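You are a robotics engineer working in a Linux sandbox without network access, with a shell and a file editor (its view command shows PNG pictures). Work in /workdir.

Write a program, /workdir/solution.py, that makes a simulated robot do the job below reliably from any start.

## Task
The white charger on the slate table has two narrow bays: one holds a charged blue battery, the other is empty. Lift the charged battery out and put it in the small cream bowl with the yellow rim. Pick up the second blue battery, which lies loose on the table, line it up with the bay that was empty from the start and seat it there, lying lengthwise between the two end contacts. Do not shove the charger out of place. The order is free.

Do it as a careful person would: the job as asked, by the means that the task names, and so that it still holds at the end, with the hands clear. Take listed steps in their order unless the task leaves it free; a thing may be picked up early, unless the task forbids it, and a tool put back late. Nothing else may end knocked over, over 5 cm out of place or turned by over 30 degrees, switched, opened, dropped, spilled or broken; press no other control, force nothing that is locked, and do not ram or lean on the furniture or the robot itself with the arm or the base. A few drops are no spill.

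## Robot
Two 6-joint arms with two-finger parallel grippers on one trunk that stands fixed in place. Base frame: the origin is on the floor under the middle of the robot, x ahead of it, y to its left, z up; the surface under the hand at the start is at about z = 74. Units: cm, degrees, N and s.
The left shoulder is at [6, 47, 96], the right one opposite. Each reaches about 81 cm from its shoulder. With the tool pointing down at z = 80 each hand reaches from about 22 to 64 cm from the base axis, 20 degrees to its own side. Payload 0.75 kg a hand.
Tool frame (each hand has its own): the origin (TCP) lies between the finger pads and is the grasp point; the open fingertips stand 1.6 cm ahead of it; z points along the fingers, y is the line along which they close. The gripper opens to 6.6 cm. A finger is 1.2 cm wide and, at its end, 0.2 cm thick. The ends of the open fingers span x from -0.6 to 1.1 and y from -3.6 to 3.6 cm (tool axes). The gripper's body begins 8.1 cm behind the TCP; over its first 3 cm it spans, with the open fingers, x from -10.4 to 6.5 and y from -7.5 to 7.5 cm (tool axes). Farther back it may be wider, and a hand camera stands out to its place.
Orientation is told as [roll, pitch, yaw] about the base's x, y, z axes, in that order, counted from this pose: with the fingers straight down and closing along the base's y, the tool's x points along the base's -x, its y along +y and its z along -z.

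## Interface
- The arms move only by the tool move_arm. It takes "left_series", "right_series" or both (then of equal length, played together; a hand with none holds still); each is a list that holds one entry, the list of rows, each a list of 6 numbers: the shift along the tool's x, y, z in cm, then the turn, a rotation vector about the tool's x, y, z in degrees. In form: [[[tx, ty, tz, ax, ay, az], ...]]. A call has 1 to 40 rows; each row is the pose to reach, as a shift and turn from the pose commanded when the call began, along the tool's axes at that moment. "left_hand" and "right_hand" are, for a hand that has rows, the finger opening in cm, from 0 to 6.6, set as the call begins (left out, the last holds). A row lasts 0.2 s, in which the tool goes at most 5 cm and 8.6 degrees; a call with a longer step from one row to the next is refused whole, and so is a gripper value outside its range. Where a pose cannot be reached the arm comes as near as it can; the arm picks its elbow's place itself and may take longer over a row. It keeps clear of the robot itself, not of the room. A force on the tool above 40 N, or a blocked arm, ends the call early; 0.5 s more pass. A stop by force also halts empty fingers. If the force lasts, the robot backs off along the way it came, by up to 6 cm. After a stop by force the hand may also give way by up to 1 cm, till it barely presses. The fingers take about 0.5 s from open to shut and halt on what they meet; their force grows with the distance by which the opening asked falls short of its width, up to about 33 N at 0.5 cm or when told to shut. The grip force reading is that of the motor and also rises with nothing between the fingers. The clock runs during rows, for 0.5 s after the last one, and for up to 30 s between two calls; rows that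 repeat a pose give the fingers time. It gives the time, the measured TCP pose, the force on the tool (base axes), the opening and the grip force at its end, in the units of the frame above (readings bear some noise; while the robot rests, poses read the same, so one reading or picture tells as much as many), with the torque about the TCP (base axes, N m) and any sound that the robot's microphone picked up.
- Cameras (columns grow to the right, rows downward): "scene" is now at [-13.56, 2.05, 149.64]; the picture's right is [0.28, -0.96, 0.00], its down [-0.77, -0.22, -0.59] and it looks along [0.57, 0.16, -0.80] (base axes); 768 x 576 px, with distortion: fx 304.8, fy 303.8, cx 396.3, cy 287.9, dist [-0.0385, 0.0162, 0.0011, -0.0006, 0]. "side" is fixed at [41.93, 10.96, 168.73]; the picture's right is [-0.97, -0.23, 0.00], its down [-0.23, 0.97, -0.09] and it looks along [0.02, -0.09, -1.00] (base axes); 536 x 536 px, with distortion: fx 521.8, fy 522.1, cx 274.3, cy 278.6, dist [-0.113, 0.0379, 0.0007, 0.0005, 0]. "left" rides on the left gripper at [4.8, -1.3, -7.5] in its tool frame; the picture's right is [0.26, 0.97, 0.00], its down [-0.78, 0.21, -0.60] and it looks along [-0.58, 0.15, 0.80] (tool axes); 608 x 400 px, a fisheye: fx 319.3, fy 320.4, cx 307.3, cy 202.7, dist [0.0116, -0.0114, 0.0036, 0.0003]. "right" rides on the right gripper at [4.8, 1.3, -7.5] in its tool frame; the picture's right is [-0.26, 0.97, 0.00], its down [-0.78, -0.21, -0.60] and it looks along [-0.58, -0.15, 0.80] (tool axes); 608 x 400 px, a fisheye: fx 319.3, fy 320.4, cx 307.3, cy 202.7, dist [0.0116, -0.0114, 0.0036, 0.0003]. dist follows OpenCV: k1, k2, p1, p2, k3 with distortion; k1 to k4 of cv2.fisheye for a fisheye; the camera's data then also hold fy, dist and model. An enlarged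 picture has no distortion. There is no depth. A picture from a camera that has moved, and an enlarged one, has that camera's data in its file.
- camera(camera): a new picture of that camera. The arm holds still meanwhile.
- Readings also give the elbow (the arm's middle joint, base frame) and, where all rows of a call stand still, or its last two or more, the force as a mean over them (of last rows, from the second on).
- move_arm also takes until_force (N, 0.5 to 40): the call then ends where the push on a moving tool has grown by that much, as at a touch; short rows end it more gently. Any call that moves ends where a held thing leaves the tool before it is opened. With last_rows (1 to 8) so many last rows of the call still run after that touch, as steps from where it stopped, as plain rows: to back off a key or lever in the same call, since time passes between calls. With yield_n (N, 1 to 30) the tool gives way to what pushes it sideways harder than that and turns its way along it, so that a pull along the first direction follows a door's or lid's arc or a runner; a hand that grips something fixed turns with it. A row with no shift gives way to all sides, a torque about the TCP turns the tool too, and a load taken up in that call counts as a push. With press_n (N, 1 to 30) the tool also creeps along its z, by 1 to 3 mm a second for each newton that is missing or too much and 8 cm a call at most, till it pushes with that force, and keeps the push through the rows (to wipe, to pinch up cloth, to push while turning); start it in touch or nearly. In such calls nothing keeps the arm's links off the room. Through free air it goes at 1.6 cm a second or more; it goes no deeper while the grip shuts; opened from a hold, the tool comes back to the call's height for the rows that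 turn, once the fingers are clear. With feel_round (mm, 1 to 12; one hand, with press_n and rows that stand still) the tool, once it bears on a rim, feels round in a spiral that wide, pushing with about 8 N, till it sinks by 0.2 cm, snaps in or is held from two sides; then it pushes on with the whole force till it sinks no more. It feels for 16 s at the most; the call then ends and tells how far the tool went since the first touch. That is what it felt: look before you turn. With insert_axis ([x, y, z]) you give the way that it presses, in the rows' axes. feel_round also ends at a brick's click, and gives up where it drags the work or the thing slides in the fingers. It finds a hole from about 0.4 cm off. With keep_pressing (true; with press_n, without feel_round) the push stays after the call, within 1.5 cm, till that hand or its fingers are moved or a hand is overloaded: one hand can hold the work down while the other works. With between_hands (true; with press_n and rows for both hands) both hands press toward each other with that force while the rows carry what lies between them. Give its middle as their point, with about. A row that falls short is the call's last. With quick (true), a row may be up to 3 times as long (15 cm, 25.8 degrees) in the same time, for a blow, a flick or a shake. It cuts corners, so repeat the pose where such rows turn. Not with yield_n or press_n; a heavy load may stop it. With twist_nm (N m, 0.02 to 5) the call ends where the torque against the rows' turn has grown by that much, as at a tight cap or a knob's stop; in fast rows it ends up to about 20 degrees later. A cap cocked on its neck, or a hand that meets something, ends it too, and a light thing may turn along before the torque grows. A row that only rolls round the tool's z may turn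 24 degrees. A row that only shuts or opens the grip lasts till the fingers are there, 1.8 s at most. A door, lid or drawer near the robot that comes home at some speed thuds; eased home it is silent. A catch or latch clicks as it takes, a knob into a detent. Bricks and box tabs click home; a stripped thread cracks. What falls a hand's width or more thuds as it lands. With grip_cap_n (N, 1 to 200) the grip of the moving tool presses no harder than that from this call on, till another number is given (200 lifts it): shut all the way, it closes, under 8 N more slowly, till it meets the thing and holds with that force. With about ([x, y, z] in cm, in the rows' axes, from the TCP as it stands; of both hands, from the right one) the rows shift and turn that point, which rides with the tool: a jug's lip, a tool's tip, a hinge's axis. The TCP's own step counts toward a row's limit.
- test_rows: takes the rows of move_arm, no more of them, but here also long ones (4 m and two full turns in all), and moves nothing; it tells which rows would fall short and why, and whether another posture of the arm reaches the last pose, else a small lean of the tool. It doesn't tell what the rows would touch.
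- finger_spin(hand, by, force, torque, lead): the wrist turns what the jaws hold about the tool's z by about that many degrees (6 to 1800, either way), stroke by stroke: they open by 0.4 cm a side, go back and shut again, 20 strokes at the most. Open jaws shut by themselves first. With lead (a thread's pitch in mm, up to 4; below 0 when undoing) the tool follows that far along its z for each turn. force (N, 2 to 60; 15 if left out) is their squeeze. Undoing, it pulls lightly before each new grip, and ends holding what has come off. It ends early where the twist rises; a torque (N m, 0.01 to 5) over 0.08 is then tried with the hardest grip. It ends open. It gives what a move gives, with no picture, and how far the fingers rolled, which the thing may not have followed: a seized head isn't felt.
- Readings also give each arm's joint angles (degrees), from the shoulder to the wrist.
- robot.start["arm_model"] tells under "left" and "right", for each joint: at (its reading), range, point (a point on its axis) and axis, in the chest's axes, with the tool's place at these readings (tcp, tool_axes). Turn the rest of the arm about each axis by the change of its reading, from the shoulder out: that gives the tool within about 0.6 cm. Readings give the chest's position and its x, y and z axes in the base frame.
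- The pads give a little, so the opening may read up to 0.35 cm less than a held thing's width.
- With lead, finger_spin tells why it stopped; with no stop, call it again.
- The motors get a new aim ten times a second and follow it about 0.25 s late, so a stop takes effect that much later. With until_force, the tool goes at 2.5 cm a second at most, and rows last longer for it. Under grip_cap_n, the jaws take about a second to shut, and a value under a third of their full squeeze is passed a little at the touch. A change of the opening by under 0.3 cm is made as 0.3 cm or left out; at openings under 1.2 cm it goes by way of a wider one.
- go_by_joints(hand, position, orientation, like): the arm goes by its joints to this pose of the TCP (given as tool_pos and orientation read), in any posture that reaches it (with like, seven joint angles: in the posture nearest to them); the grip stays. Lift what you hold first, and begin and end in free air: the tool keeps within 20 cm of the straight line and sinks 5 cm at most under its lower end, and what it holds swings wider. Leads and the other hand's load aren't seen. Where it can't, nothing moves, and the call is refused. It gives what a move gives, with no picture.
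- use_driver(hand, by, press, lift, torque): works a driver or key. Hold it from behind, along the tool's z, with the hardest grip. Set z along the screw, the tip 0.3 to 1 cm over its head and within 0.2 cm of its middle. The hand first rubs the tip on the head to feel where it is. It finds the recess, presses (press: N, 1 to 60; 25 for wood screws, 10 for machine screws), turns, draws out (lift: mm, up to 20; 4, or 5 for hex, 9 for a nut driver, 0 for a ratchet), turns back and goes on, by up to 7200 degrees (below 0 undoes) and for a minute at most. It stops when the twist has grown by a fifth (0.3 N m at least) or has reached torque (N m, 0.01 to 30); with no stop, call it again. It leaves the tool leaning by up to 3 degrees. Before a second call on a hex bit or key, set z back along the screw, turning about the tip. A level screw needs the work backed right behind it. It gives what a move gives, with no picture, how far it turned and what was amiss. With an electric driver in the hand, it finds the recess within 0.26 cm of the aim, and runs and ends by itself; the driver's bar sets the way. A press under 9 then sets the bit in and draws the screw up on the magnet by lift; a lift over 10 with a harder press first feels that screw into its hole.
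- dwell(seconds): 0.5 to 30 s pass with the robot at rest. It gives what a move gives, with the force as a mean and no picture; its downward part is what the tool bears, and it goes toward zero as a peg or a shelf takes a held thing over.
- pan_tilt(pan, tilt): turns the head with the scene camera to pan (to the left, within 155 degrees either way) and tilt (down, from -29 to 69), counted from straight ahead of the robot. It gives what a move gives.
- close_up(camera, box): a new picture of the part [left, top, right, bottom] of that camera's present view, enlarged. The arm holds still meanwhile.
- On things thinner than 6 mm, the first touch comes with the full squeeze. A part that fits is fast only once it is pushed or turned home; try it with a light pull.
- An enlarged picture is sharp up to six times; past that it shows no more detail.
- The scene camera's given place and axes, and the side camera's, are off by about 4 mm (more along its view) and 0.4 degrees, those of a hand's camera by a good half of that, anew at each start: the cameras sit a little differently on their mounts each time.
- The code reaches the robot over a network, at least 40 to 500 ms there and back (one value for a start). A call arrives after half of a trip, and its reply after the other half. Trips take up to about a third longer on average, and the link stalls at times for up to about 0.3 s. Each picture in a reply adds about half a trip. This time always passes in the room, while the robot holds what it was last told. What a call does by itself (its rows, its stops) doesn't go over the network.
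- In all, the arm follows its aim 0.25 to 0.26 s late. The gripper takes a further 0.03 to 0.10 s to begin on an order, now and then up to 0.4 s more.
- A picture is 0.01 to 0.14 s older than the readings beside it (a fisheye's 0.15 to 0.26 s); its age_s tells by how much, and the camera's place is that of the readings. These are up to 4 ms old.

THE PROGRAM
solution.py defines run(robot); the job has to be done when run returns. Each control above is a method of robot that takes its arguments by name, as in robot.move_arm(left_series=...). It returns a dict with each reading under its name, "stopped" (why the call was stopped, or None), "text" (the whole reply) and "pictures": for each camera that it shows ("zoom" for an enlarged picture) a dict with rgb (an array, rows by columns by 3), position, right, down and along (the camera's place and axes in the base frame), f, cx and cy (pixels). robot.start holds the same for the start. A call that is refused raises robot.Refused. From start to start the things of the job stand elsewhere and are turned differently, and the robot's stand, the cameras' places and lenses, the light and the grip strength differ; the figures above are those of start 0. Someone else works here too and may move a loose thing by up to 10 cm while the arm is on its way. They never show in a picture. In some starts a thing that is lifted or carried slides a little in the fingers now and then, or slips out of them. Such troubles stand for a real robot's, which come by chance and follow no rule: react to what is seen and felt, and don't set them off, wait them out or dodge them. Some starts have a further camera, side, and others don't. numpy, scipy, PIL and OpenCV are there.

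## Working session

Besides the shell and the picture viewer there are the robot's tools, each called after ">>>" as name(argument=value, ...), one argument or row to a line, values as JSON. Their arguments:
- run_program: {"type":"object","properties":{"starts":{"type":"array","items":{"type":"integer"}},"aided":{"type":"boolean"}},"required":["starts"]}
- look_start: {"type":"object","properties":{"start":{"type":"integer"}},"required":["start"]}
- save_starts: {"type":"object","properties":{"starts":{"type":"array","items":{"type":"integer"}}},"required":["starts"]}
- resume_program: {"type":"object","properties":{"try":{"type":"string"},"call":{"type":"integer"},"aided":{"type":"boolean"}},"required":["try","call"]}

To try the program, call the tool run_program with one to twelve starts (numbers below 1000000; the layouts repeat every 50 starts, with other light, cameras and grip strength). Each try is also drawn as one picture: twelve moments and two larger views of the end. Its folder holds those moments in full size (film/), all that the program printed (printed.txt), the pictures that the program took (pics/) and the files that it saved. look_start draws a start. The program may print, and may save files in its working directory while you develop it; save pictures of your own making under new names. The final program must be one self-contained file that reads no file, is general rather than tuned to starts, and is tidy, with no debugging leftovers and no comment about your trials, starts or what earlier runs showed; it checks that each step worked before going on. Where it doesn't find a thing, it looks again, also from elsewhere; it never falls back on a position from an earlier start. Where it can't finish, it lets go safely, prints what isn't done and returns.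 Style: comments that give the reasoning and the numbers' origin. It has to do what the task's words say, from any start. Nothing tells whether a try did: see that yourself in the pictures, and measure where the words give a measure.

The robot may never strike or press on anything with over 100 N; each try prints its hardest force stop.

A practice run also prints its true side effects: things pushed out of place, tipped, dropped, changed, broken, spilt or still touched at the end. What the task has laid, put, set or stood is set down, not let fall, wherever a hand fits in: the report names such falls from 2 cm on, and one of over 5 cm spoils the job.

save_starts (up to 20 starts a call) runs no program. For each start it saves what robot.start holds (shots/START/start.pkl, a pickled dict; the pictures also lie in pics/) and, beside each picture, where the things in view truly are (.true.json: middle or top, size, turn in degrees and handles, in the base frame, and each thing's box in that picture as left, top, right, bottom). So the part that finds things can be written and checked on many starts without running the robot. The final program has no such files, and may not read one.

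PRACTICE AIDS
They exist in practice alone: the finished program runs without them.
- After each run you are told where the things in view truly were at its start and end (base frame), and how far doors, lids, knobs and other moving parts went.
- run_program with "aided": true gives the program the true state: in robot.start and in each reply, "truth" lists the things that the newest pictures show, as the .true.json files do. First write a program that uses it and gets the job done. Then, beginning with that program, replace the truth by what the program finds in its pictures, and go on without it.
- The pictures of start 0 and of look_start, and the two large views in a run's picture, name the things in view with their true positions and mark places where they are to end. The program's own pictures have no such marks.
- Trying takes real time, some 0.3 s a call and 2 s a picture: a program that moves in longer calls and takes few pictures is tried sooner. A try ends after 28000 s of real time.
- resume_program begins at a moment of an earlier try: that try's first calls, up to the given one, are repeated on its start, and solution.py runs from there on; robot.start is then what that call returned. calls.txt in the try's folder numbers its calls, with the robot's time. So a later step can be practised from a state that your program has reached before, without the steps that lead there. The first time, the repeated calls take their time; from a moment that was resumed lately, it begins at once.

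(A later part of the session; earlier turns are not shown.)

View /workdir/dev/m_scene.png

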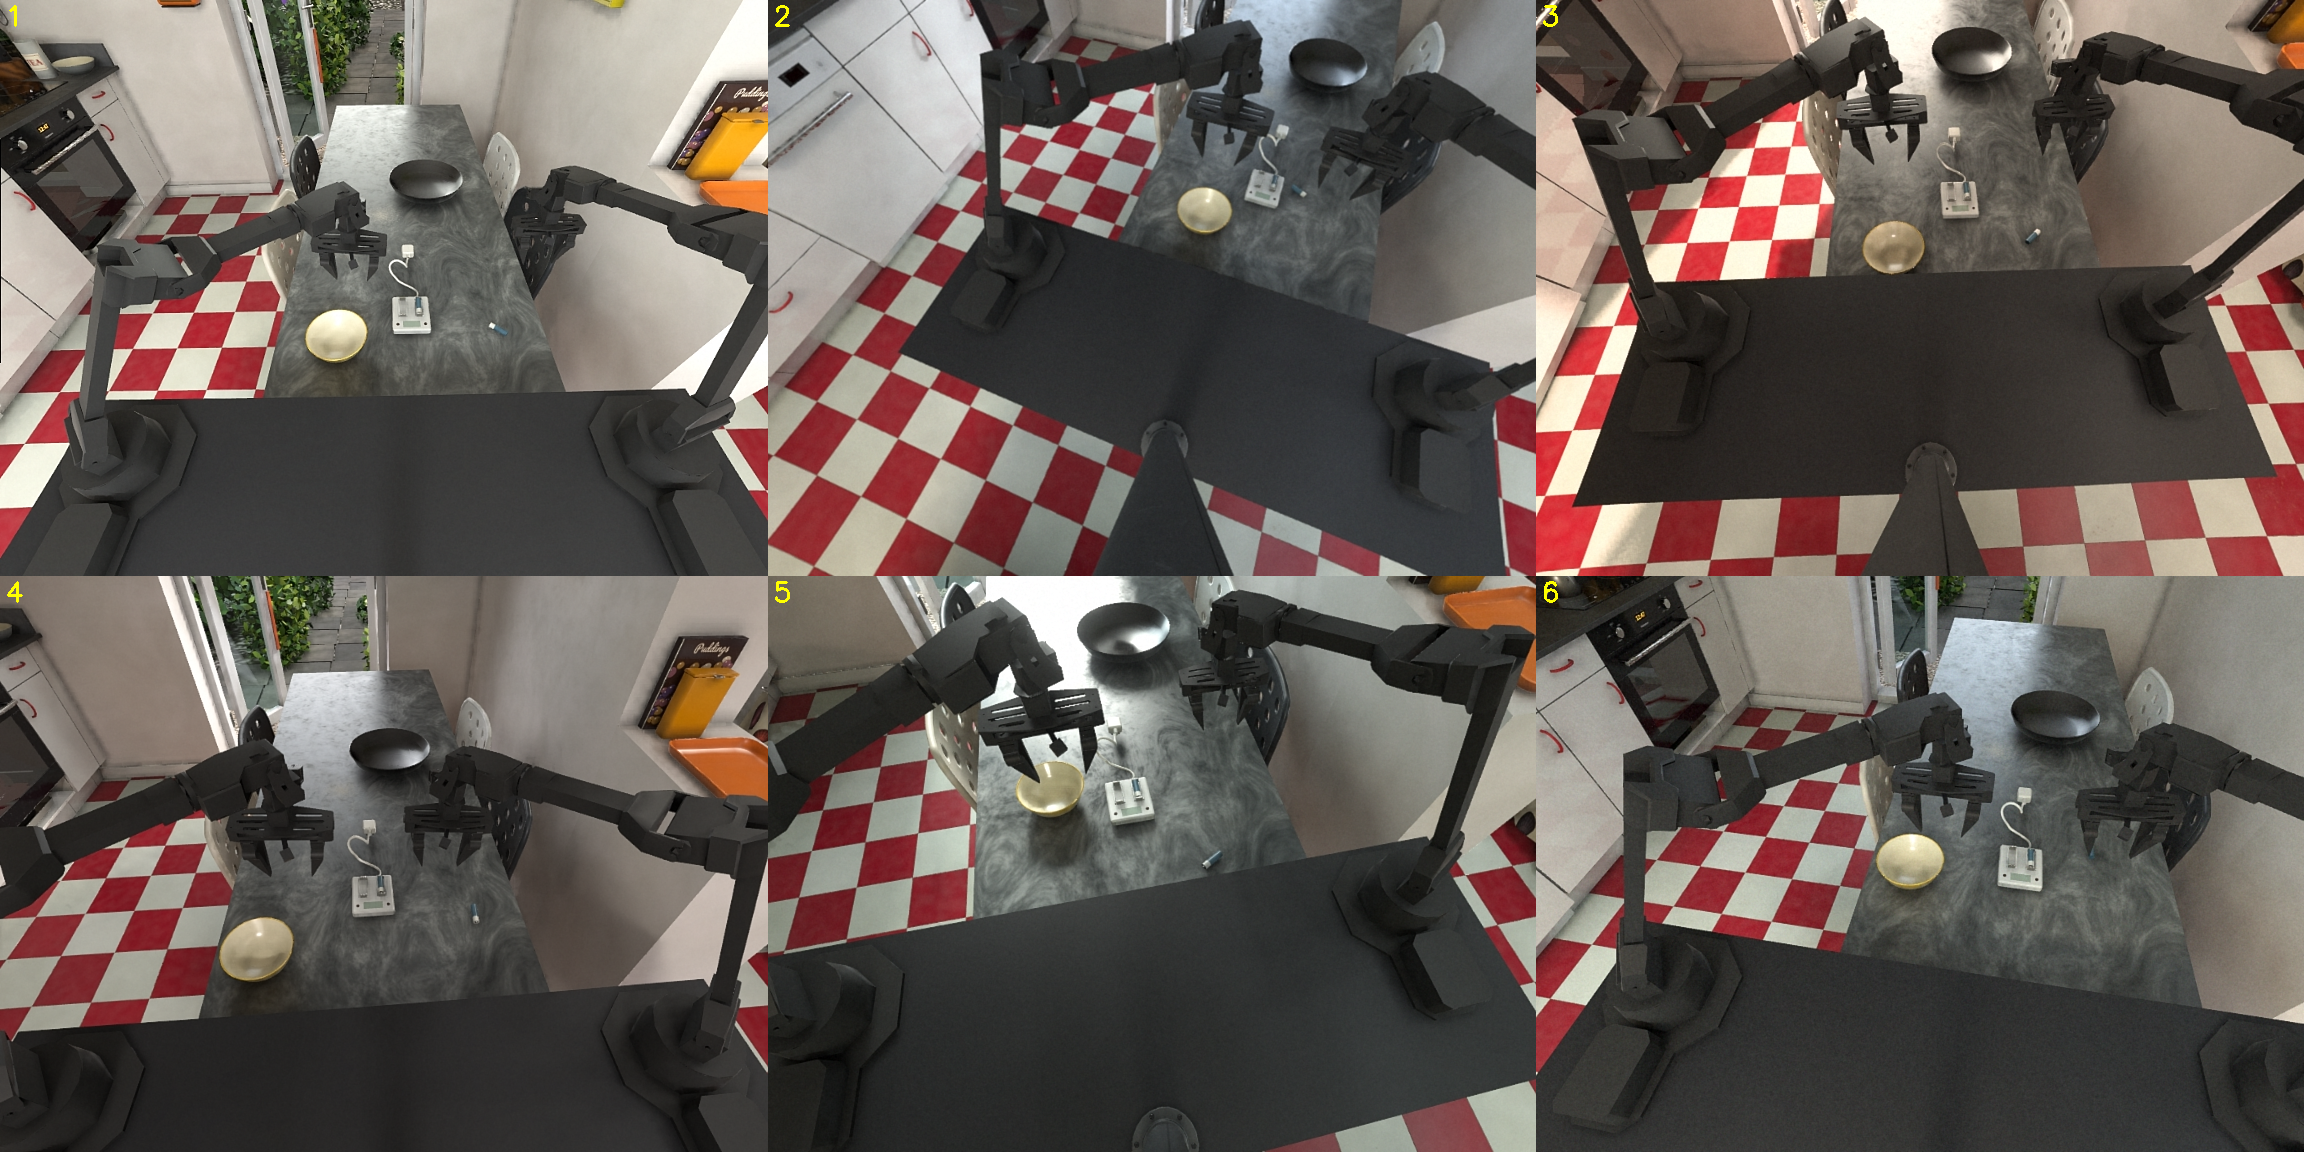

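View /workdir/dev/m_side.png

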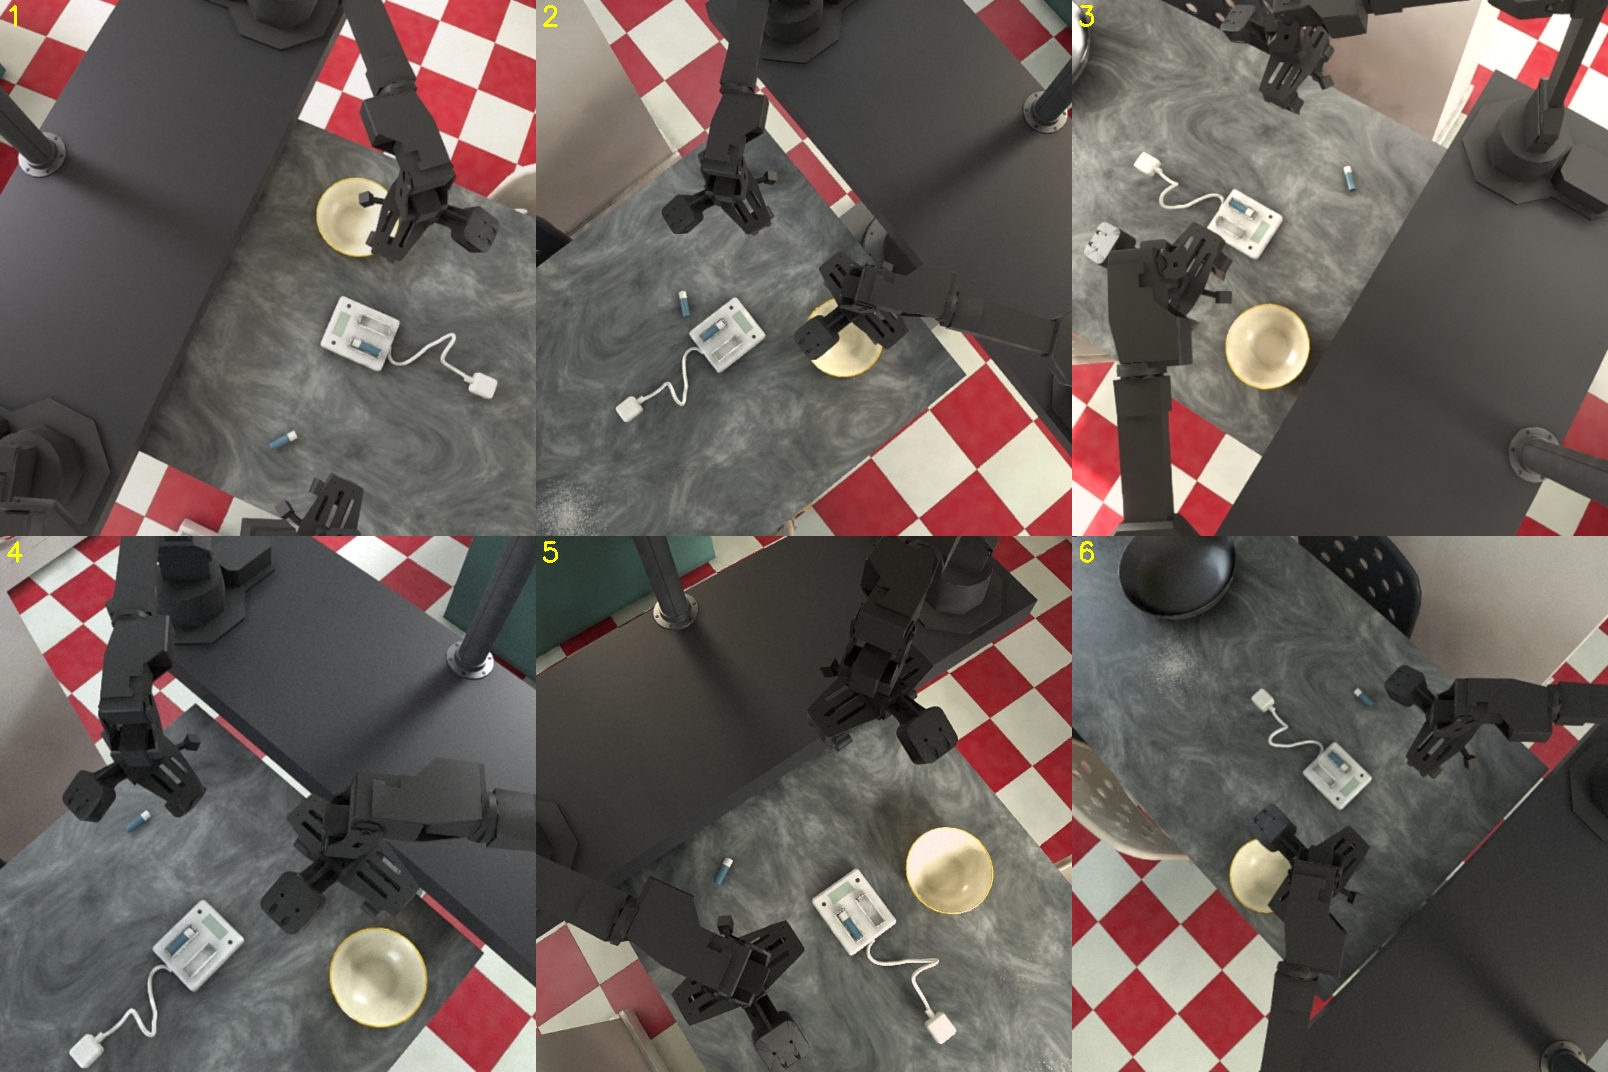

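```bash
cd /workdir; cat > solution.py <<'E'
import numpy as np, cv2, pickle, json
from scipy.spatial.transform import Rotation as Rot
R0=np.diag([-1.,1,-1])
def ori2R(o): return Rot.from_euler('xyz',o,degrees=True).as_matrix()@R0
def proj(c,P):
    d=np.array(P,float)-c['position']; x,y,z=d@c['right'],d@c['down'],d@c['along']
    if c.get('model')=='fisheye':
        r=np.hypot(x,y); t=np.arctan2(r,z); return c['cx']+c['f']*t*x/r,c['cy']+c['f']*t*y/r
    return c['cx']+c['f']*x/z,c['cy']+c['f']*y/z
class A:
    def __init__(s,robot,h):
        s.r=robot;s.h=h;st=robot.start
        s.p=np.array(st[h+'_tool_pos']);s.R=ori2R(st[h+'_orientation'])
    def go(s,p,R,**kw):
        d=s.R.T@(np.array(p)-s.p); w=Rot.from_matrix(s.R.T@R).as_rotvec(degrees=True)
        n=int(max(np.linalg.norm(d)/3,np.linalg.norm(w)/7))+1
        rows=[list(np.r_[d,w]*(i+1)/n) for i in range(n)]
        rows+=[rows[-1]]*2
        o=s.r.move_arm(**{s.h+'_series':[[[float(x) for x in r] for r in rows]]},**kw)
        s.p=np.array(p,float);s.R=R
        print('cmd',p,'got',o[s.h+'_tool_pos'],o[s.h+'_orientation'],o[s.h+'_ft_force'],o['stopped'],list(o['pictures']),o['time_s'])
        return o
def run(robot):
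    T={t['name']:t for t in robot.start['truth']} if isinstance(robot.start['truth'],list) else None
    print(robot.start['truth'])
    c=np.array(T['cell charger']['centre'])
    L=A(robot,'left');R=A(robot,'right')
    o=L.go([36,36,105],R0); print(o['text'])
    R.go([36,-36,105],R0)
    o=robot.pan_tilt(pan=0,tilt=52); print(o['text'],o.keys())
    for cam in ('scene','side'):
        o=robot.camera(camera=cam); p=o['pictures'][cam]
        u,v=proj(p,c); w=p['f']*0.11
        o=robot.close_up(camera=cam,box=[int(u-w),int(v-w),int(u+w),int(v+w)])
        print(o['text'],{k:(v if k!='rgb' else v.shape) for k,v in o['pictures']['zoom'].items()})
    b=np.array(T['left charger bay']['top'])
    for z in (90,84,81):
        R.go([b[0],b[1]-2,z],R0)
        o=robot.camera(camera='right'); p=o['pictures']['right']
        u,v=proj(p,b+[0,-2,0]); w=100
        o=robot.close_up(camera='right',box=[int(u-w),int(v-w),int(u+w),int(v+w)])
        print(o['text'],{k:(v if k!='rgb' else v.shape) for k,v in o['pictures']['zoom'].items()})
    R.go([b[0],b[1]-2,84],R0,right_hand=0)
    robot.camera(camera='right')
    R.go([b[0],b[1]-2,84],R0,right_hand=2.6)
    robot.camera(camera='right')
    p=robot.camera(camera='scene')['pictures']['scene']
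    u,v=proj(p,c+[0,0,4]); w=p['f']*0.15
    o=robot.close_up(camera='scene',box=[int(u-w),int(v-w),int(u+w),int(v+w)])
E
```

```text
(no output)
```

>>> run_program(
  starts=[0],
  aided=true,
)

```text
start 0: the program crashed; ended at 12 s after 10 calls; force stops 0; side effects: none; picture: runs/003_start0/film.png
truly, at the start (base frame, cm): rechargeable cell middle [51.3, -2.1, 76.7], turned -90.0 degrees; small mixing bowl middle [48.9, 20.9, 76.8], turned -68.0 degrees; rechargeable cell middle [54.9, -17.5, 74.7], turned -171.0 degrees; left charger bay top [51.2, 2.2, 76.0], turned -90.0 degrees; cell charger middle [49.7, 0.0, 75.6], turned -90.0 degrees; cell charger cord middle [62.6, 1.6, 77.2]
truly, at the end (base frame, cm): rechargeable cell middle [51.3, -2.1, 76.7], turned -90.0 degrees; small mixing bowl middle [48.9, 20.9, 76.8], turned -68.0 degrees; rechargeable cell middle [54.9, -17.5, 74.7], turned -171.0 degrees; left charger bay top [51.2, 2.2, 76.0], turned -90.0 degrees; cell charger middle [49.7, 0.0, 75.6], turned -90.0 degrees; cell charger cord middle [62.6, 1.6, 77.2]; cell charger plug middle [73.0, 0.0, 76.1], turned -90.0 degrees
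8, 7.1] None [] 5.7
time_s: 7.0
left_tool_pos: [36.19, 35.86, 104.75]
left_orientation: [-0.5, 0.9, -0.1]
left_ft_force: [11.1, -5.8, 1.7]
left_moment: [0.08, -0.05, 0.01]
left_opening: 6.6
left_finger_force: 0.0
left_joint angles: [19.7, -6.6, 0.0, 100.0, 0.8, 87.4, 19.6]
left_elbow: [8.31, 46.19, 126.51]
right_tool_pos: [35.96, -35.88, 104.63]
right_orientation: [0.4, 0.9, -0.1]
right_ft_force: [12.4, 5.2, 5.4]
right_moment: [-0.19, 0.29, -0.04]
right_opening: 6.6
right_finger_force: 0.1
right_joint angles: [19.9, -7.0, 0.0, 100.6, 0.7, 87.2, 19.9]
right_elbow: [8.1, -46.18, 126.51]
chest position: [-0.02, 0.02, 96.01]
chest axes: [[1.0, 0.0, 0.0], [0.0, 1.0, 0.0], [0.0, 0.0, 1.0]]
head pan, tilt: [0.1, 52.0] dict_keys(['stopped', 'text', 'time_s', 'left_tool_pos', 'left_orientation', 'left_ft_force', 'left_moment', 'left_opening', 'left_finger_force', 'left_joint angles', 'left_elbow', 'right_tool_pos', 'right_orientation', 'right_ft_force', 'right_moment', 'right_opening', 'right_finger_force', 'right_joint angles', 'right_elbow', 'chest position', 'chest axes', 'head pan, tilt', 'truth', 'pictures'])
8.56 times; it has an f, cx and cy of its own {'position': array([-1.3120e+01,  1.0000e-02,  1.4984e+02]), 'right': array([ 9.e-04, -1.e+00,  0.e+00]), 'down': array([-7.884e-01, -7.000e-04, -6.152e-01]), 'along': array([ 6.152e-01,  5.000e-04, -7.884e-01]), 'f': 2609.1, 'cx': 386.5, 'cy': 394.9, 'age_s': 0.023, 'rgb': (576, 768, 3)}
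4.64 times; it has an f, cx and cy of its own {'position': array([ 41.93,  10.96, 168.73]), 'right': array([-0.973 , -0.2308,  0.    ]), 'down': array([-0.2298,  0.9689, -0.0919]), 'along': array([ 0.0212, -0.0894, -0.9958]), 'f': 2419.2, 'cx': 402.5, 'cy': 371.2, 'age_s': 0.019, 'rgb': (536, 536, 3)}
cmd [np.float64(51.2), np.float64(0.20000000000000018), 90] got [48.07, -6.96, 93.28] [0.3, 0.2, 0.0] [-8.5, -8.4, 0.0] None [] 11.3
Traceback (most recent call last):
  File "solution.py", line 41, in run
    o=robot.close_up(camera='right',box=[int(u-w),int(v-w),int(u+w),int(v+w)])
Refused: -19 is not a number from 0 to 400
```

```bash
cd /workdir; ls -R runs/003_start0; cat runs/003_start0/calls.txt | cut -c1-400; cat runs/003_start0/printed.txt | cut -c1-600 | head -40
```

```text
runs/003_start0:
calls.txt
film
film.png
pics
printed.txt
solution.py

runs/003_start0/film:
00_0s.png
01_0s.png
02_6s.png
03_6s.png
04_6s.png
05_6s.png
06_7s.png
07_7s.png
08_7s.png
09_7s.png
10_12s.png
11_12s.png

runs/003_start0/pics:
000_left.json
000_left.png
000_right.json
000_right.png
000_scene.json
000_scene.png
000_side.json
000_side.png
005_scene.json
005_scene.png
006_zoom.json
006_zoom.png
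007_side.json
007_side.png
008_zoom.json
008_zoom.png
010_right.json
010_right.png
1 2.8 s move_arm
2 5.7 s move_arm
3 7.0 s pan_tilt
4 7.2 s camera
5 7.4 s close_up
6 7.6 s camera
7 7.8 s close_up
8 11.3 s move_arm
9 11.4 s camera
[{'name': 'rechargeable cell', 'centre': [51.3, -2.1, 76.7], 'size': [1.4, 4.9, 1.4], 'yaw': -90.0, 'tilt': 9, 'foot_top_z': [75.9, 77.5]}, {'name': 'small mixing bowl', 'centre': [48.9, 20.9, 76.8], 'size': [15.0, 15.0, 5.6], 'yaw': -68.0, 'tilt': 0, 'foot_top_z': [74.0, 79.6]}, {'name': 'rechargeable cell', 'centre': [54.9, -17.5, 74.7], 'size': [1.4, 4.9, 1.4], 'yaw': -171.0, 'tilt': 0, 'foot_top_z': [74.0, 75.4]}, {'name': 'left charger bay', 'top': [51.2, 2.2, 76.0], 'size': [1.7, 5.3], 'yaw': -90.0}, {'name': 'cell charger', 'centre': [49.7, 0.0, 75.6], 'size': [10.0, 11.7, 3.2], 'yaw': 
cmd [36, 36, 105] got [36.25, 35.85, 104.79] [-0.5, 0.8, -0.1] [14.6, -6.2, 5.1] None [] 2.8
time_s: 2.8
left_tool_pos: [36.25, 35.85, 104.79]
left_orientation: [-0.5, 0.8, -0.1]
left_ft_force: [14.6, -6.2, 5.1]
left_mean force: [14.59, -6.56, 4.91]
left_moment: [0.11, -0.06, 0.01]
left_opening: 6.6
left_finger_force: 0.1
left_joint angles: [19.8, -6.5, 0.0, 99.8, 0.8, 87.4, 19.6]
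left_elbow: [8.41, 46.1, 126.51]
right_tool_pos: [33.73, -10.43, 103.76]
right_orientation: [-0.5, 0.8, 0.1]
right_ft_force: [-0.5, -0.6, -0.3]
right_mean force: [-0.5, -0.1, -0.36]
right_moment: [-0.08, -0.05, -0.01]
right_opening: 6.6
right_finger_force: 0.1
right_joint angles: [52.7, 20.9, 0.0, 65.6, 0.3, 94.4, 52.6]
right_elbow: [15.9, -34.1, 121.89]
left joints allow a turn about the tool's z of: [190.0, -150.0]
chest position: [-0.02, 0.02, 96.01]
chest axes: [[1.0, 0.0, 0.0], [0.0, 1.0, 0.0], [0.0, 0.0, 1.0]]
head pan, tilt: [16.1, 53.6]
cmd [36, -36, 105] got [35.98, -35.86, 104.65] [0.4, 0.9, 0.0] [14.0, 6.8, 7.1] None [] 5.7
time_s: 7.0
left_tool_pos: [36.19, 35.86, 104.75]
left_orientation: [-0.5, 0.9, -0.1]
left_ft_force: [11.1, -5.8, 1.7]
left_moment: [0.08, -0.05, 0.01]
left_opening: 6.6
left_finger_force: 0.0
left_joint angles: [19.7, -6.6, 0.0, 100.0, 0.8, 87.4, 19.6]
left_elbow: [8.31, 46.19, 126.51]
right_tool_pos: [35.96, -35.88, 104.63]
right_orientation: [0.4, 0.9, -0.1]
right_ft_force: [12.4, 5.2, 5.4]
right_moment: [-0.19, 0.29, -0.04]
right_opening: 6.6
```

View /workdir/runs/003_start0/pics/006_zoom.png

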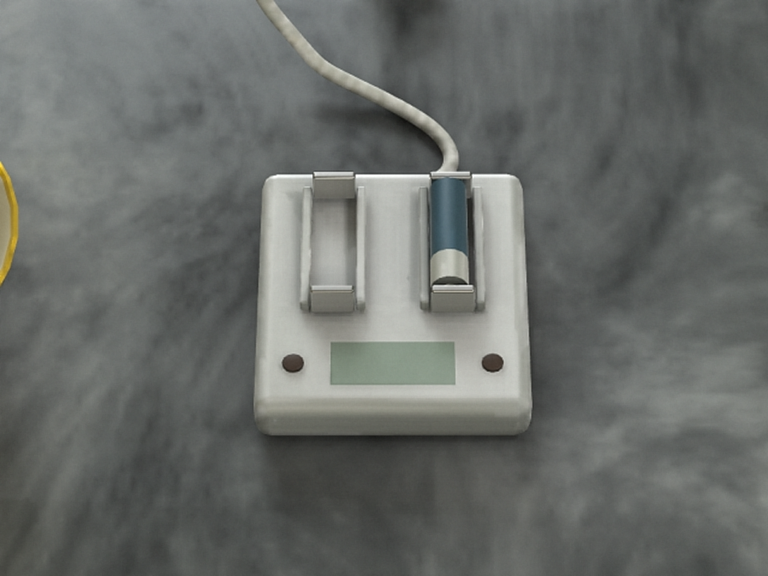

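View /workdir/runs/003_start0/pics/008_zoom.png

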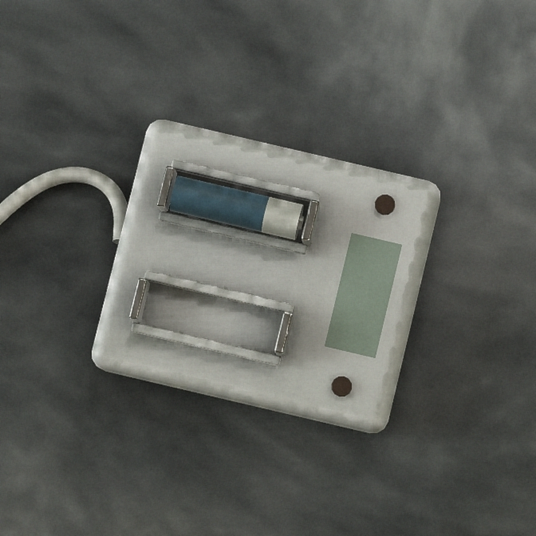

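View /workdir/runs/003_start0/film.png

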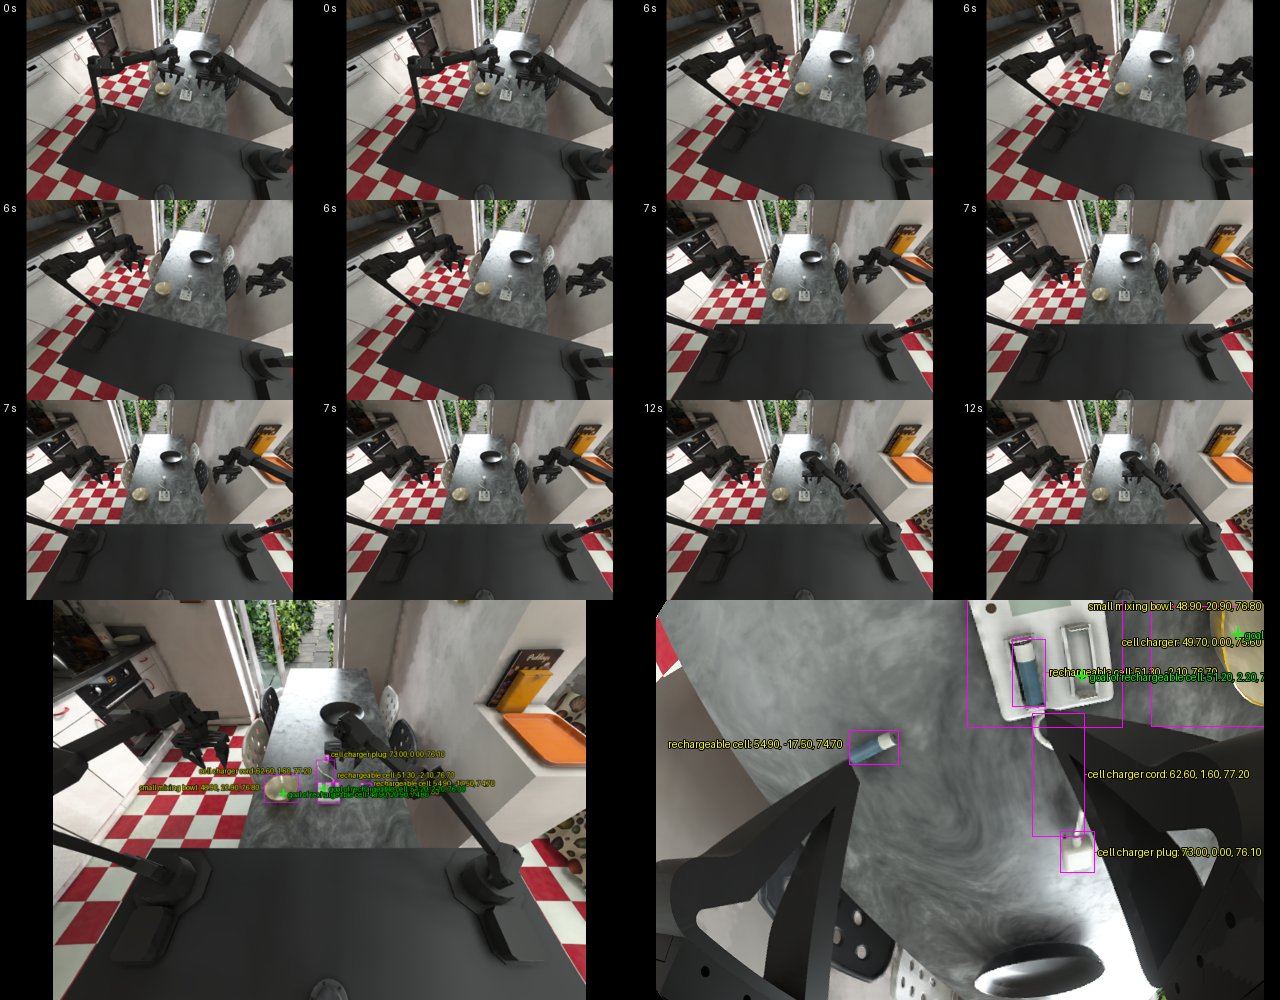

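View /workdir/runs/003_start0/pics/010_right.png

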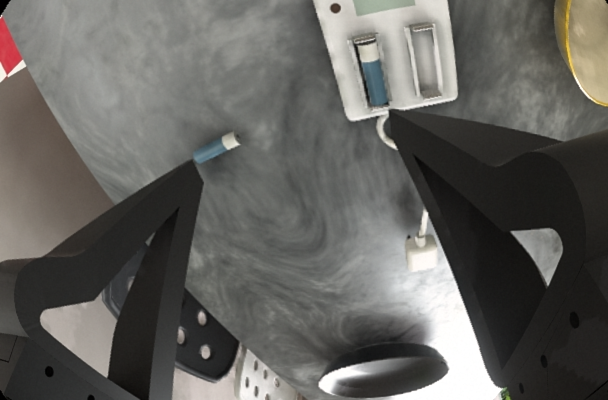

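```bash
cd /workdir; cat > dev/base.py <<'E'
import numpy as np, cv2, pickle, json
from scipy.spatial.transform import Rotation as Rot
R0=np.diag([-1.,1,-1])
def ori2R(o): return Rot.from_euler('xyz',o,degrees=True).as_matrix()@R0
def rot(ax,a): return Rot.from_euler(ax,a,degrees=True).as_matrix()
def tool(yaw=0,pitch=0,roll=0):
    # pitch>0: fingers point forward (+x at yaw 0); roll>0: fingers point to +y
    return rot('z',yaw)@rot('x',roll)@rot('y',-pitch)@R0
def proj(c,P):
    d=np.array(P,float)-c['position']; x,y,z=d@c['right'],d@c['down'],d@c['along']
    if c.get('model')=='fisheye':
        r=np.hypot(x,y); t=np.arctan2(r,z); return c['cx']+c['f']*t*x/r,c['cy']+c['f']*t*y/r
    return c['cx']+c['f']*x/z,c['cy']+c['f']*y/z
class A:
    def __init__(s,robot,h):
        s.r=robot;s.h=h;st=robot.start
        s.p=np.array(st[h+'_tool_pos']);s.R=ori2R(st[h+'_orientation'])
    def go(s,p,R,v=3,hold=2,**kw):
        d=s.R.T@(np.array(p)-s.p); w=Rot.from_matrix(s.R.T@R).as_rotvec(degrees=True)
        n=int(max(np.linalg.norm(d)/v,np.linalg.norm(w)/7))+1
        rows=[list(np.r_[d,w]*(i+1)/n) for i in range(n)]
        rows+=[rows[-1]]*hold
        o=s.r.move_arm(**{s.h+'_series':[[[float(x) for x in r] for r in rows]]},**kw)
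        s.p=np.array(p,float);s.R=R
        e=Rot.from_matrix(ori2R(o[s.h+'_orientation'])@R.T).as_rotvec(degrees=True)
        print('cmd',np.round(p,2),'err',np.round(o[s.h+'_tool_pos']-s.p,2),np.round(e,1),'F',o[s.h+'_ft_force'],o['stopped'],o[s.h+'_opening'],o[s.h+'_joint angles'],o['time_s'])
        s.o=o
        return o
def zoom(robot,cam,p,P,w):
    u,v=proj(p,P); H,W=p['rgb'].shape[:2]; h=w*H/W
    u=np.clip(u,w,W-w); v=np.clip(v,h,H-h)
    o=robot.close_up(camera=cam,box=[int(u-w),int(v-h),int(u+w),int(v+h)])
    return o['pictures']['zoom']
E
cat dev/base.py > solution.py; cat >> solution.py <<'E'
def run(robot):
    T={t['name']:t for t in robot.start['truth']}
    c=np.array(T['cell charger']['centre']); b=np.array(T['left charger bay']['top'])
    m=b+[0,-2.15,0]
    L=A(robot,'left');R=A(robot,'right')
    L.go([36,36,105],R0)
    robot.pan_tilt(pan=0,tilt=52)
    def look(P,ws):
        p=robot.camera(camera='right')['pictures']['right']
        for w in ws:
            z=zoom(robot,'right',p,P,w)
        print({k:v for k,v in z.items() if k!='rgb'},{k:v for k,v in p.items() if k!='rgb'})
    R.go(m+[0,0,12],tool(0,25,10)); look(m,[150])
    R.go(m+[0,2,4],tool(0,25,5)); look(m,[150])
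    R.go(m+[-2,0,3.5],tool(0,45,0)); look(m,[120])
    R.go(m+[-2,0,10],tool(0,30,0))
    R.go(m+[0,-4,10],tool(90,30,0))
    R.go(m+[0,-4,3.5],tool(90,45,0)); look(m,[120])
    R.go(m+[0,-4,10],tool(90,30,0))
    R.go(m+[0,0,8],tool(45,20,0)); look(m,[150])
    R.go([35,-15,85],tool(0,0,0),right_hand=0); look(R.p,[150])
    p=robot.camera(camera='scene')['pictures']['scene']; zoom(robot,'scene',p,R.p+[0,0,3],50)
    R.go([35,-15,85],tool(0,0,0),right_hand=2.6); look(R.p,[150])
    R.go([35,-15,85],tool(90,0,0)); zoom(robot,'scene',p,R.p+[0,0,5],70)
E
```

```text
(no output)
```

>>> run_program(
  starts=[3],
  aided=true,
)

```text
start 3: the program ran to its end; ended at 33 s after 30 calls; force stops 0; side effects: none; picture: runs/004_start3/film.png
truly, at the start (base frame, cm): rechargeable cell middle [46.3, -12.1, 76.7], turned -90.0 degrees; small mixing bowl middle [27.2, 7.5, 76.8], turned -84.0 degrees; rechargeable cell middle [32.0, -28.8, 74.7], turned 44.0 degrees; left charger bay top [46.2, -7.8, 76.0], turned -90.0 degrees; cell charger middle [44.7, -10.0, 75.6], turned -90.0 degrees; cell charger cord middle [57.6, -8.4, 77.2]; cell charger plug middle [68.0, -10.0, 76.1], turned -90.0 degrees
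truly, at the end (base frame, cm): rechargeable cell middle [46.0, -12.4, 76.7], turned -90.0 degrees; small mixing bowl middle [27.2, 7.5, 76.8], turned -84.0 degrees; rechargeable cell middle [32.0, -28.8, 74.7], turned 44.0 degrees; left charger bay top [46.2, -7.8, 76.0], turned -90.0 degrees; cell charger middle [44.6, -10.0, 75.6], turned -90.0 degrees; cell charger cord middle [57.6, -8.4, 77.2]; cell charger plug middle [68.0, -10.0, 76.1], turned -90.0 degrees
544]), 'f': 319.3, 'cx': 307.3, 'cy': 202.7, 'fy': 320.4, 'dist': array([ 0.0116, -0.0114,  0.0036,  0.0003]), 'model': 'fisheye', 'age_s': 0.232}
cmd [ 46.2  -13.95  86.  ] err [-0.29 -0.48 -1.82] [-1.3  1.6 -0.2] F [-2.2, -1.8, -9.6] None 6.61 [29.7, 32.7, 0.0, 90.2, 34.7, 48.6, -81.2] 20.9
cmd [46.2  -9.95 84.  ] err [ 0.08 -0.29  0.2 ] [-0.1 -0.5  0. ] F [-13.1, -13.8, 1.0] None 6.61 [42.2, 33.5, 0.0, 86.1, 0.9, 40.2, -3.5] 23.4
{'position': array([ 40.38, -14.28,  89.55]), 'right': array([-0.515 ,  0.8533,  0.0818]), 'down': array([0.5116, 0.2294, 0.828 ]), 'along': array([ 0.6878,  0.4682, -0.5547]), 'f': 509.5, 'cx': 326.5, 'cy': 515.4, 'age_s': 0.251} {'position': array([ 40.38, -14.28,  89.55]), 'right': array([-0.515 ,  0.8533,  0.0819]), 'down': array([0.5112, 0.229 , 0.8284]), 'along': array([ 0.6881,  0.4684, -0.5541]), 'f': 319.3, 'cx': 307.3, 'cy': 202.7, 'fy': 320.4, 'dist': array([ 0.0116, -0.0114,  0.0036,  0.0003]), 'model': 'fisheye', 'age_s': 0.251}
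cmd [ 35 -15  85] err [ 0.19 -0.22 -1.02] [-1.   0.1  0.2] F [11.6, 12.5, -7.0] None 0.0 [47.7, 25.7, 0.0, 97.7, -0.6, 57.4, 47.9] 26.5
{'position': array([ 30.47, -13.84,  91.44]), 'right': array([ 0.2527,  0.9675, -0.0158]), 'down': array([ 0.7775, -0.1934,  0.5984]), 'along': array([ 0.5758, -0.1635, -0.801 ]), 'f': 577.2, 'cx': 292.7, 'cy': 314.0, 'age_s': 0.232} {'position': array([ 30.47, -13.84,  91.44]), 'right': array([ 0.2527,  0.9675, -0.0157]), 'down': array([ 0.7774, -0.1934,  0.5984]), 'along': array([ 0.5759, -0.1635, -0.801 ]), 'f': 319.3, 'cx': 307.3, 'cy': 202.7, 'fy': 320.4, 'dist': array([ 0.0116, -0.0114,  0.0036,  0.0003]), 'model': 'fisheye', 'age_s': 0.245}
cmd [ 35 -15  85] err [ 0.03 -0.26 -0.99] [-1.1  0.4  0.1] F [5.8, 5.3, -6.7] None 2.61 [47.7, 25.6, 0.0, 97.8, -0.4, 57.8, 47.8] 28.8
{'position': array([ 30.38, -13.9 ,  91.47]), 'right': array([ 0.2526,  0.9674, -0.0194]), 'down': array([ 0.7811, -0.1921,  0.5941]), 'along': array([ 0.571 , -0.1653, -0.8041]), 'f': 578.6, 'cx': 283.1, 'cy': 306.4, 'age_s': 0.243} {'position': array([ 30.38, -13.9 ,  91.47]), 'right': array([ 0.2526,  0.9674, -0.0195]), 'down': array([ 0.7811, -0.1921,  0.5941]), 'along': array([ 0.571 , -0.1653, -0.8041]), 'f': 319.3, 'cx': 307.3, 'cy': 202.7, 'fy': 320.4, 'dist': array([ 0.0116, -0.0114,  0.0036,  0.0003]), 'model': 'fisheye', 'age_s': 0.243}
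cmd [ 35 -15  85] err [-0.03 -0.23 -0.93] [-1.1  0.4 -0.3] F [3.2, 4.5, -6.3] None 2.61 [47.8, 25.5, 0.0, 97.8, -0.5, 57.8, -41.7] 32.9
```

```bash
cd /workdir; grep ^cmd runs/004_start3/printed.txt; ls runs/004_start3/pics/*.png; cat > dev/cat.py <<'E'
import sys,cv2,numpy as np,os
out=sys.argv[1]; n=int(sys.argv[2]); sc=float(sys.argv[3]); ims=[]
for f in sys.argv[4:]:
    im=cv2.imread(f); im=cv2.resize(im,None,fx=sc,fy=sc,interpolation=cv2.INTER_AREA if sc<1 else cv2.INTER_CUBIC)
    cv2.putText(im,os.path.basename(f)[:-4],(3,14),0,0.5,(0,255,255),1); ims.append(im)
h=max(i.shape[0] for i in ims); w=max(i.shape[1] for i in ims)
ims=[cv2.copyMakeBorder(i,0,h-i.shape[0],0,w-i.shape[1],0) for i in ims]
while len(ims)%n: ims.append(np.zeros_like(ims[0]))
cv2.imwrite(out,np.vstack([np.hstack(ims[i:i+n]) for i in range(0,len(ims),n)]))
E
P=runs/004_start3/pics; python3 dev/cat.py dev/a.png 2 1 $(ls $P/*right.png $P/*zoom.png | sort | sed -n 2,9p)
```

```text
cmd [ 36  36 105] err [ 0.17 -0.16 -0.27] [-0.5  0.5  0.1] F [12.2, -6.5, 2.9] None 6.61 [19.9, -6.9, 0.0, 100.3, 0.6, 87.0, 20.0] 3.2
cmd [46.2  -9.95 88.  ] err [-0.1  -0.36  0.15] [-0.5  0.1 -0.2] F [-11.3, -13.4, 1.7] None 6.61 [46.8, 28.4, 0.0, 88.4, -18.3, 40.8, 60.6] 7.2
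cmd [46.2  -7.95 80.  ] err [ 0.12 -0.41  0.14] [-0.5  0.  -0.1] F [-12.1, -14.5, 5.3] None 6.61 [49.4, 40.7, 0.0, 83.1, -25.8, 39.2, 68.2] 9.3
cmd [44.2  -9.95 79.5 ] err [ 0.24 -0.11 -0.58] [-0.5  0.1 -0.1] F [6.6, 8.4, -3.1] None 6.61 [56.7, 40.3, 0.0, 96.8, -71.0, 39.0, 113.3] 11.4
cmd [44.2  -9.95 86.  ] err [-0.33 -0.35 -1.76] [-2.   0.9  0.1] F [-1.0, -2.7, -8.8] None 6.61 [52.9, 33.2, 0.0, 89.3, -34.4, 45.9, 74.1] 13.5
cmd [ 46.2  -13.95  86.  ] err [-0.05 -0.06  0.3 ] [-0.1 -0.3 -0.2] F [-16.3, -8.8, 0.7] None 6.61 [29.9, 30.4, 0.0, 90.1, 34.7, 48.7, -80.7] 17.1
cmd [ 46.2  -13.95  79.5 ] err [0.43 0.19 0.65] [ 0.1 -0.8  0.2] F [3.7, 2.7, 5.2] None 6.61 [25.3, 39.2, 0.0, 95.9, 66.3, 44.0, -115.3] 18.8
cmd [ 46.2  -13.95  86.  ] err [-0.29 -0.48 -1.82] [-1.3  1.6 -0.2] F [-2.2, -1.8, -9.6] None 6.61 [29.7, 32.7, 0.0, 90.2, 34.7, 48.6, -81.2] 20.9
cmd [46.2  -9.95 84.  ] err [ 0.08 -0.29  0.2 ] [-0.1 -0.5  0. ] F [-13.1, -13.8, 1.0] None 6.61 [42.2, 33.5, 0.0, 86.1, 0.9, 40.2, -3.5] 23.4
cmd [ 35 -15  85] err [ 0.19 -0.22 -1.02] [-1.   0.1  0.2] F [11.6, 12.5, -7.0] None 0.0 [47.7, 25.7, 0.0, 97.7, -0.6, 57.4, 47.9] 26.5
cmd [ 35 -15  85] err [ 0.03 -0.26 -0.99] [-1.1  0.4  0.1] F [5.8, 5.3, -6.7] None 2.61 [47.7, 25.6, 0.0, 97.8, -0.4, 57.8, 47.8] 28.8
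cmd [ 35 -15  85] err [-0.03 -0.23 -0.93] [-1.1  0.4 -0.3] F [3.2, 4.5, -6.3] None 2.61 [47.8, 25.5, 0.0, 97.8, -0.5, 57.8, -41.7] 32.9
runs/004_start3/pics/000_left.png
runs/004_start3/pics/000_right.png
runs/004_start3/pics/000_scene.png
runs/004_start3/pics/000_side.png
runs/004_start3/pics/005_right.png
runs/004_start3/pics/006_zoom.png
runs/004_start3/pics/008_right.png
runs/004_start3/pics/009_zoom.png
runs/004_start3/pics/011_right.png
runs/004_start3/pics/012_zoom.png
runs/004_start3/pics/018_right.png
runs/004_start3/pics/019_zoom.png
runs/004_start3/pics/022_right.png
runs/004_start3/pics/023_zoom.png
runs/004_start3/pics/026_right.png
runs/004_start3/pics/027_zoom.png
runs/004_start3/pics/028_scene.png
runs/004_start3/pics/029_zoom.png
runs/004_start3/pics/031_right.png
runs/004_start3/pics/032_zoom.png
runs/004_start3/pics/035_zoom.png
```

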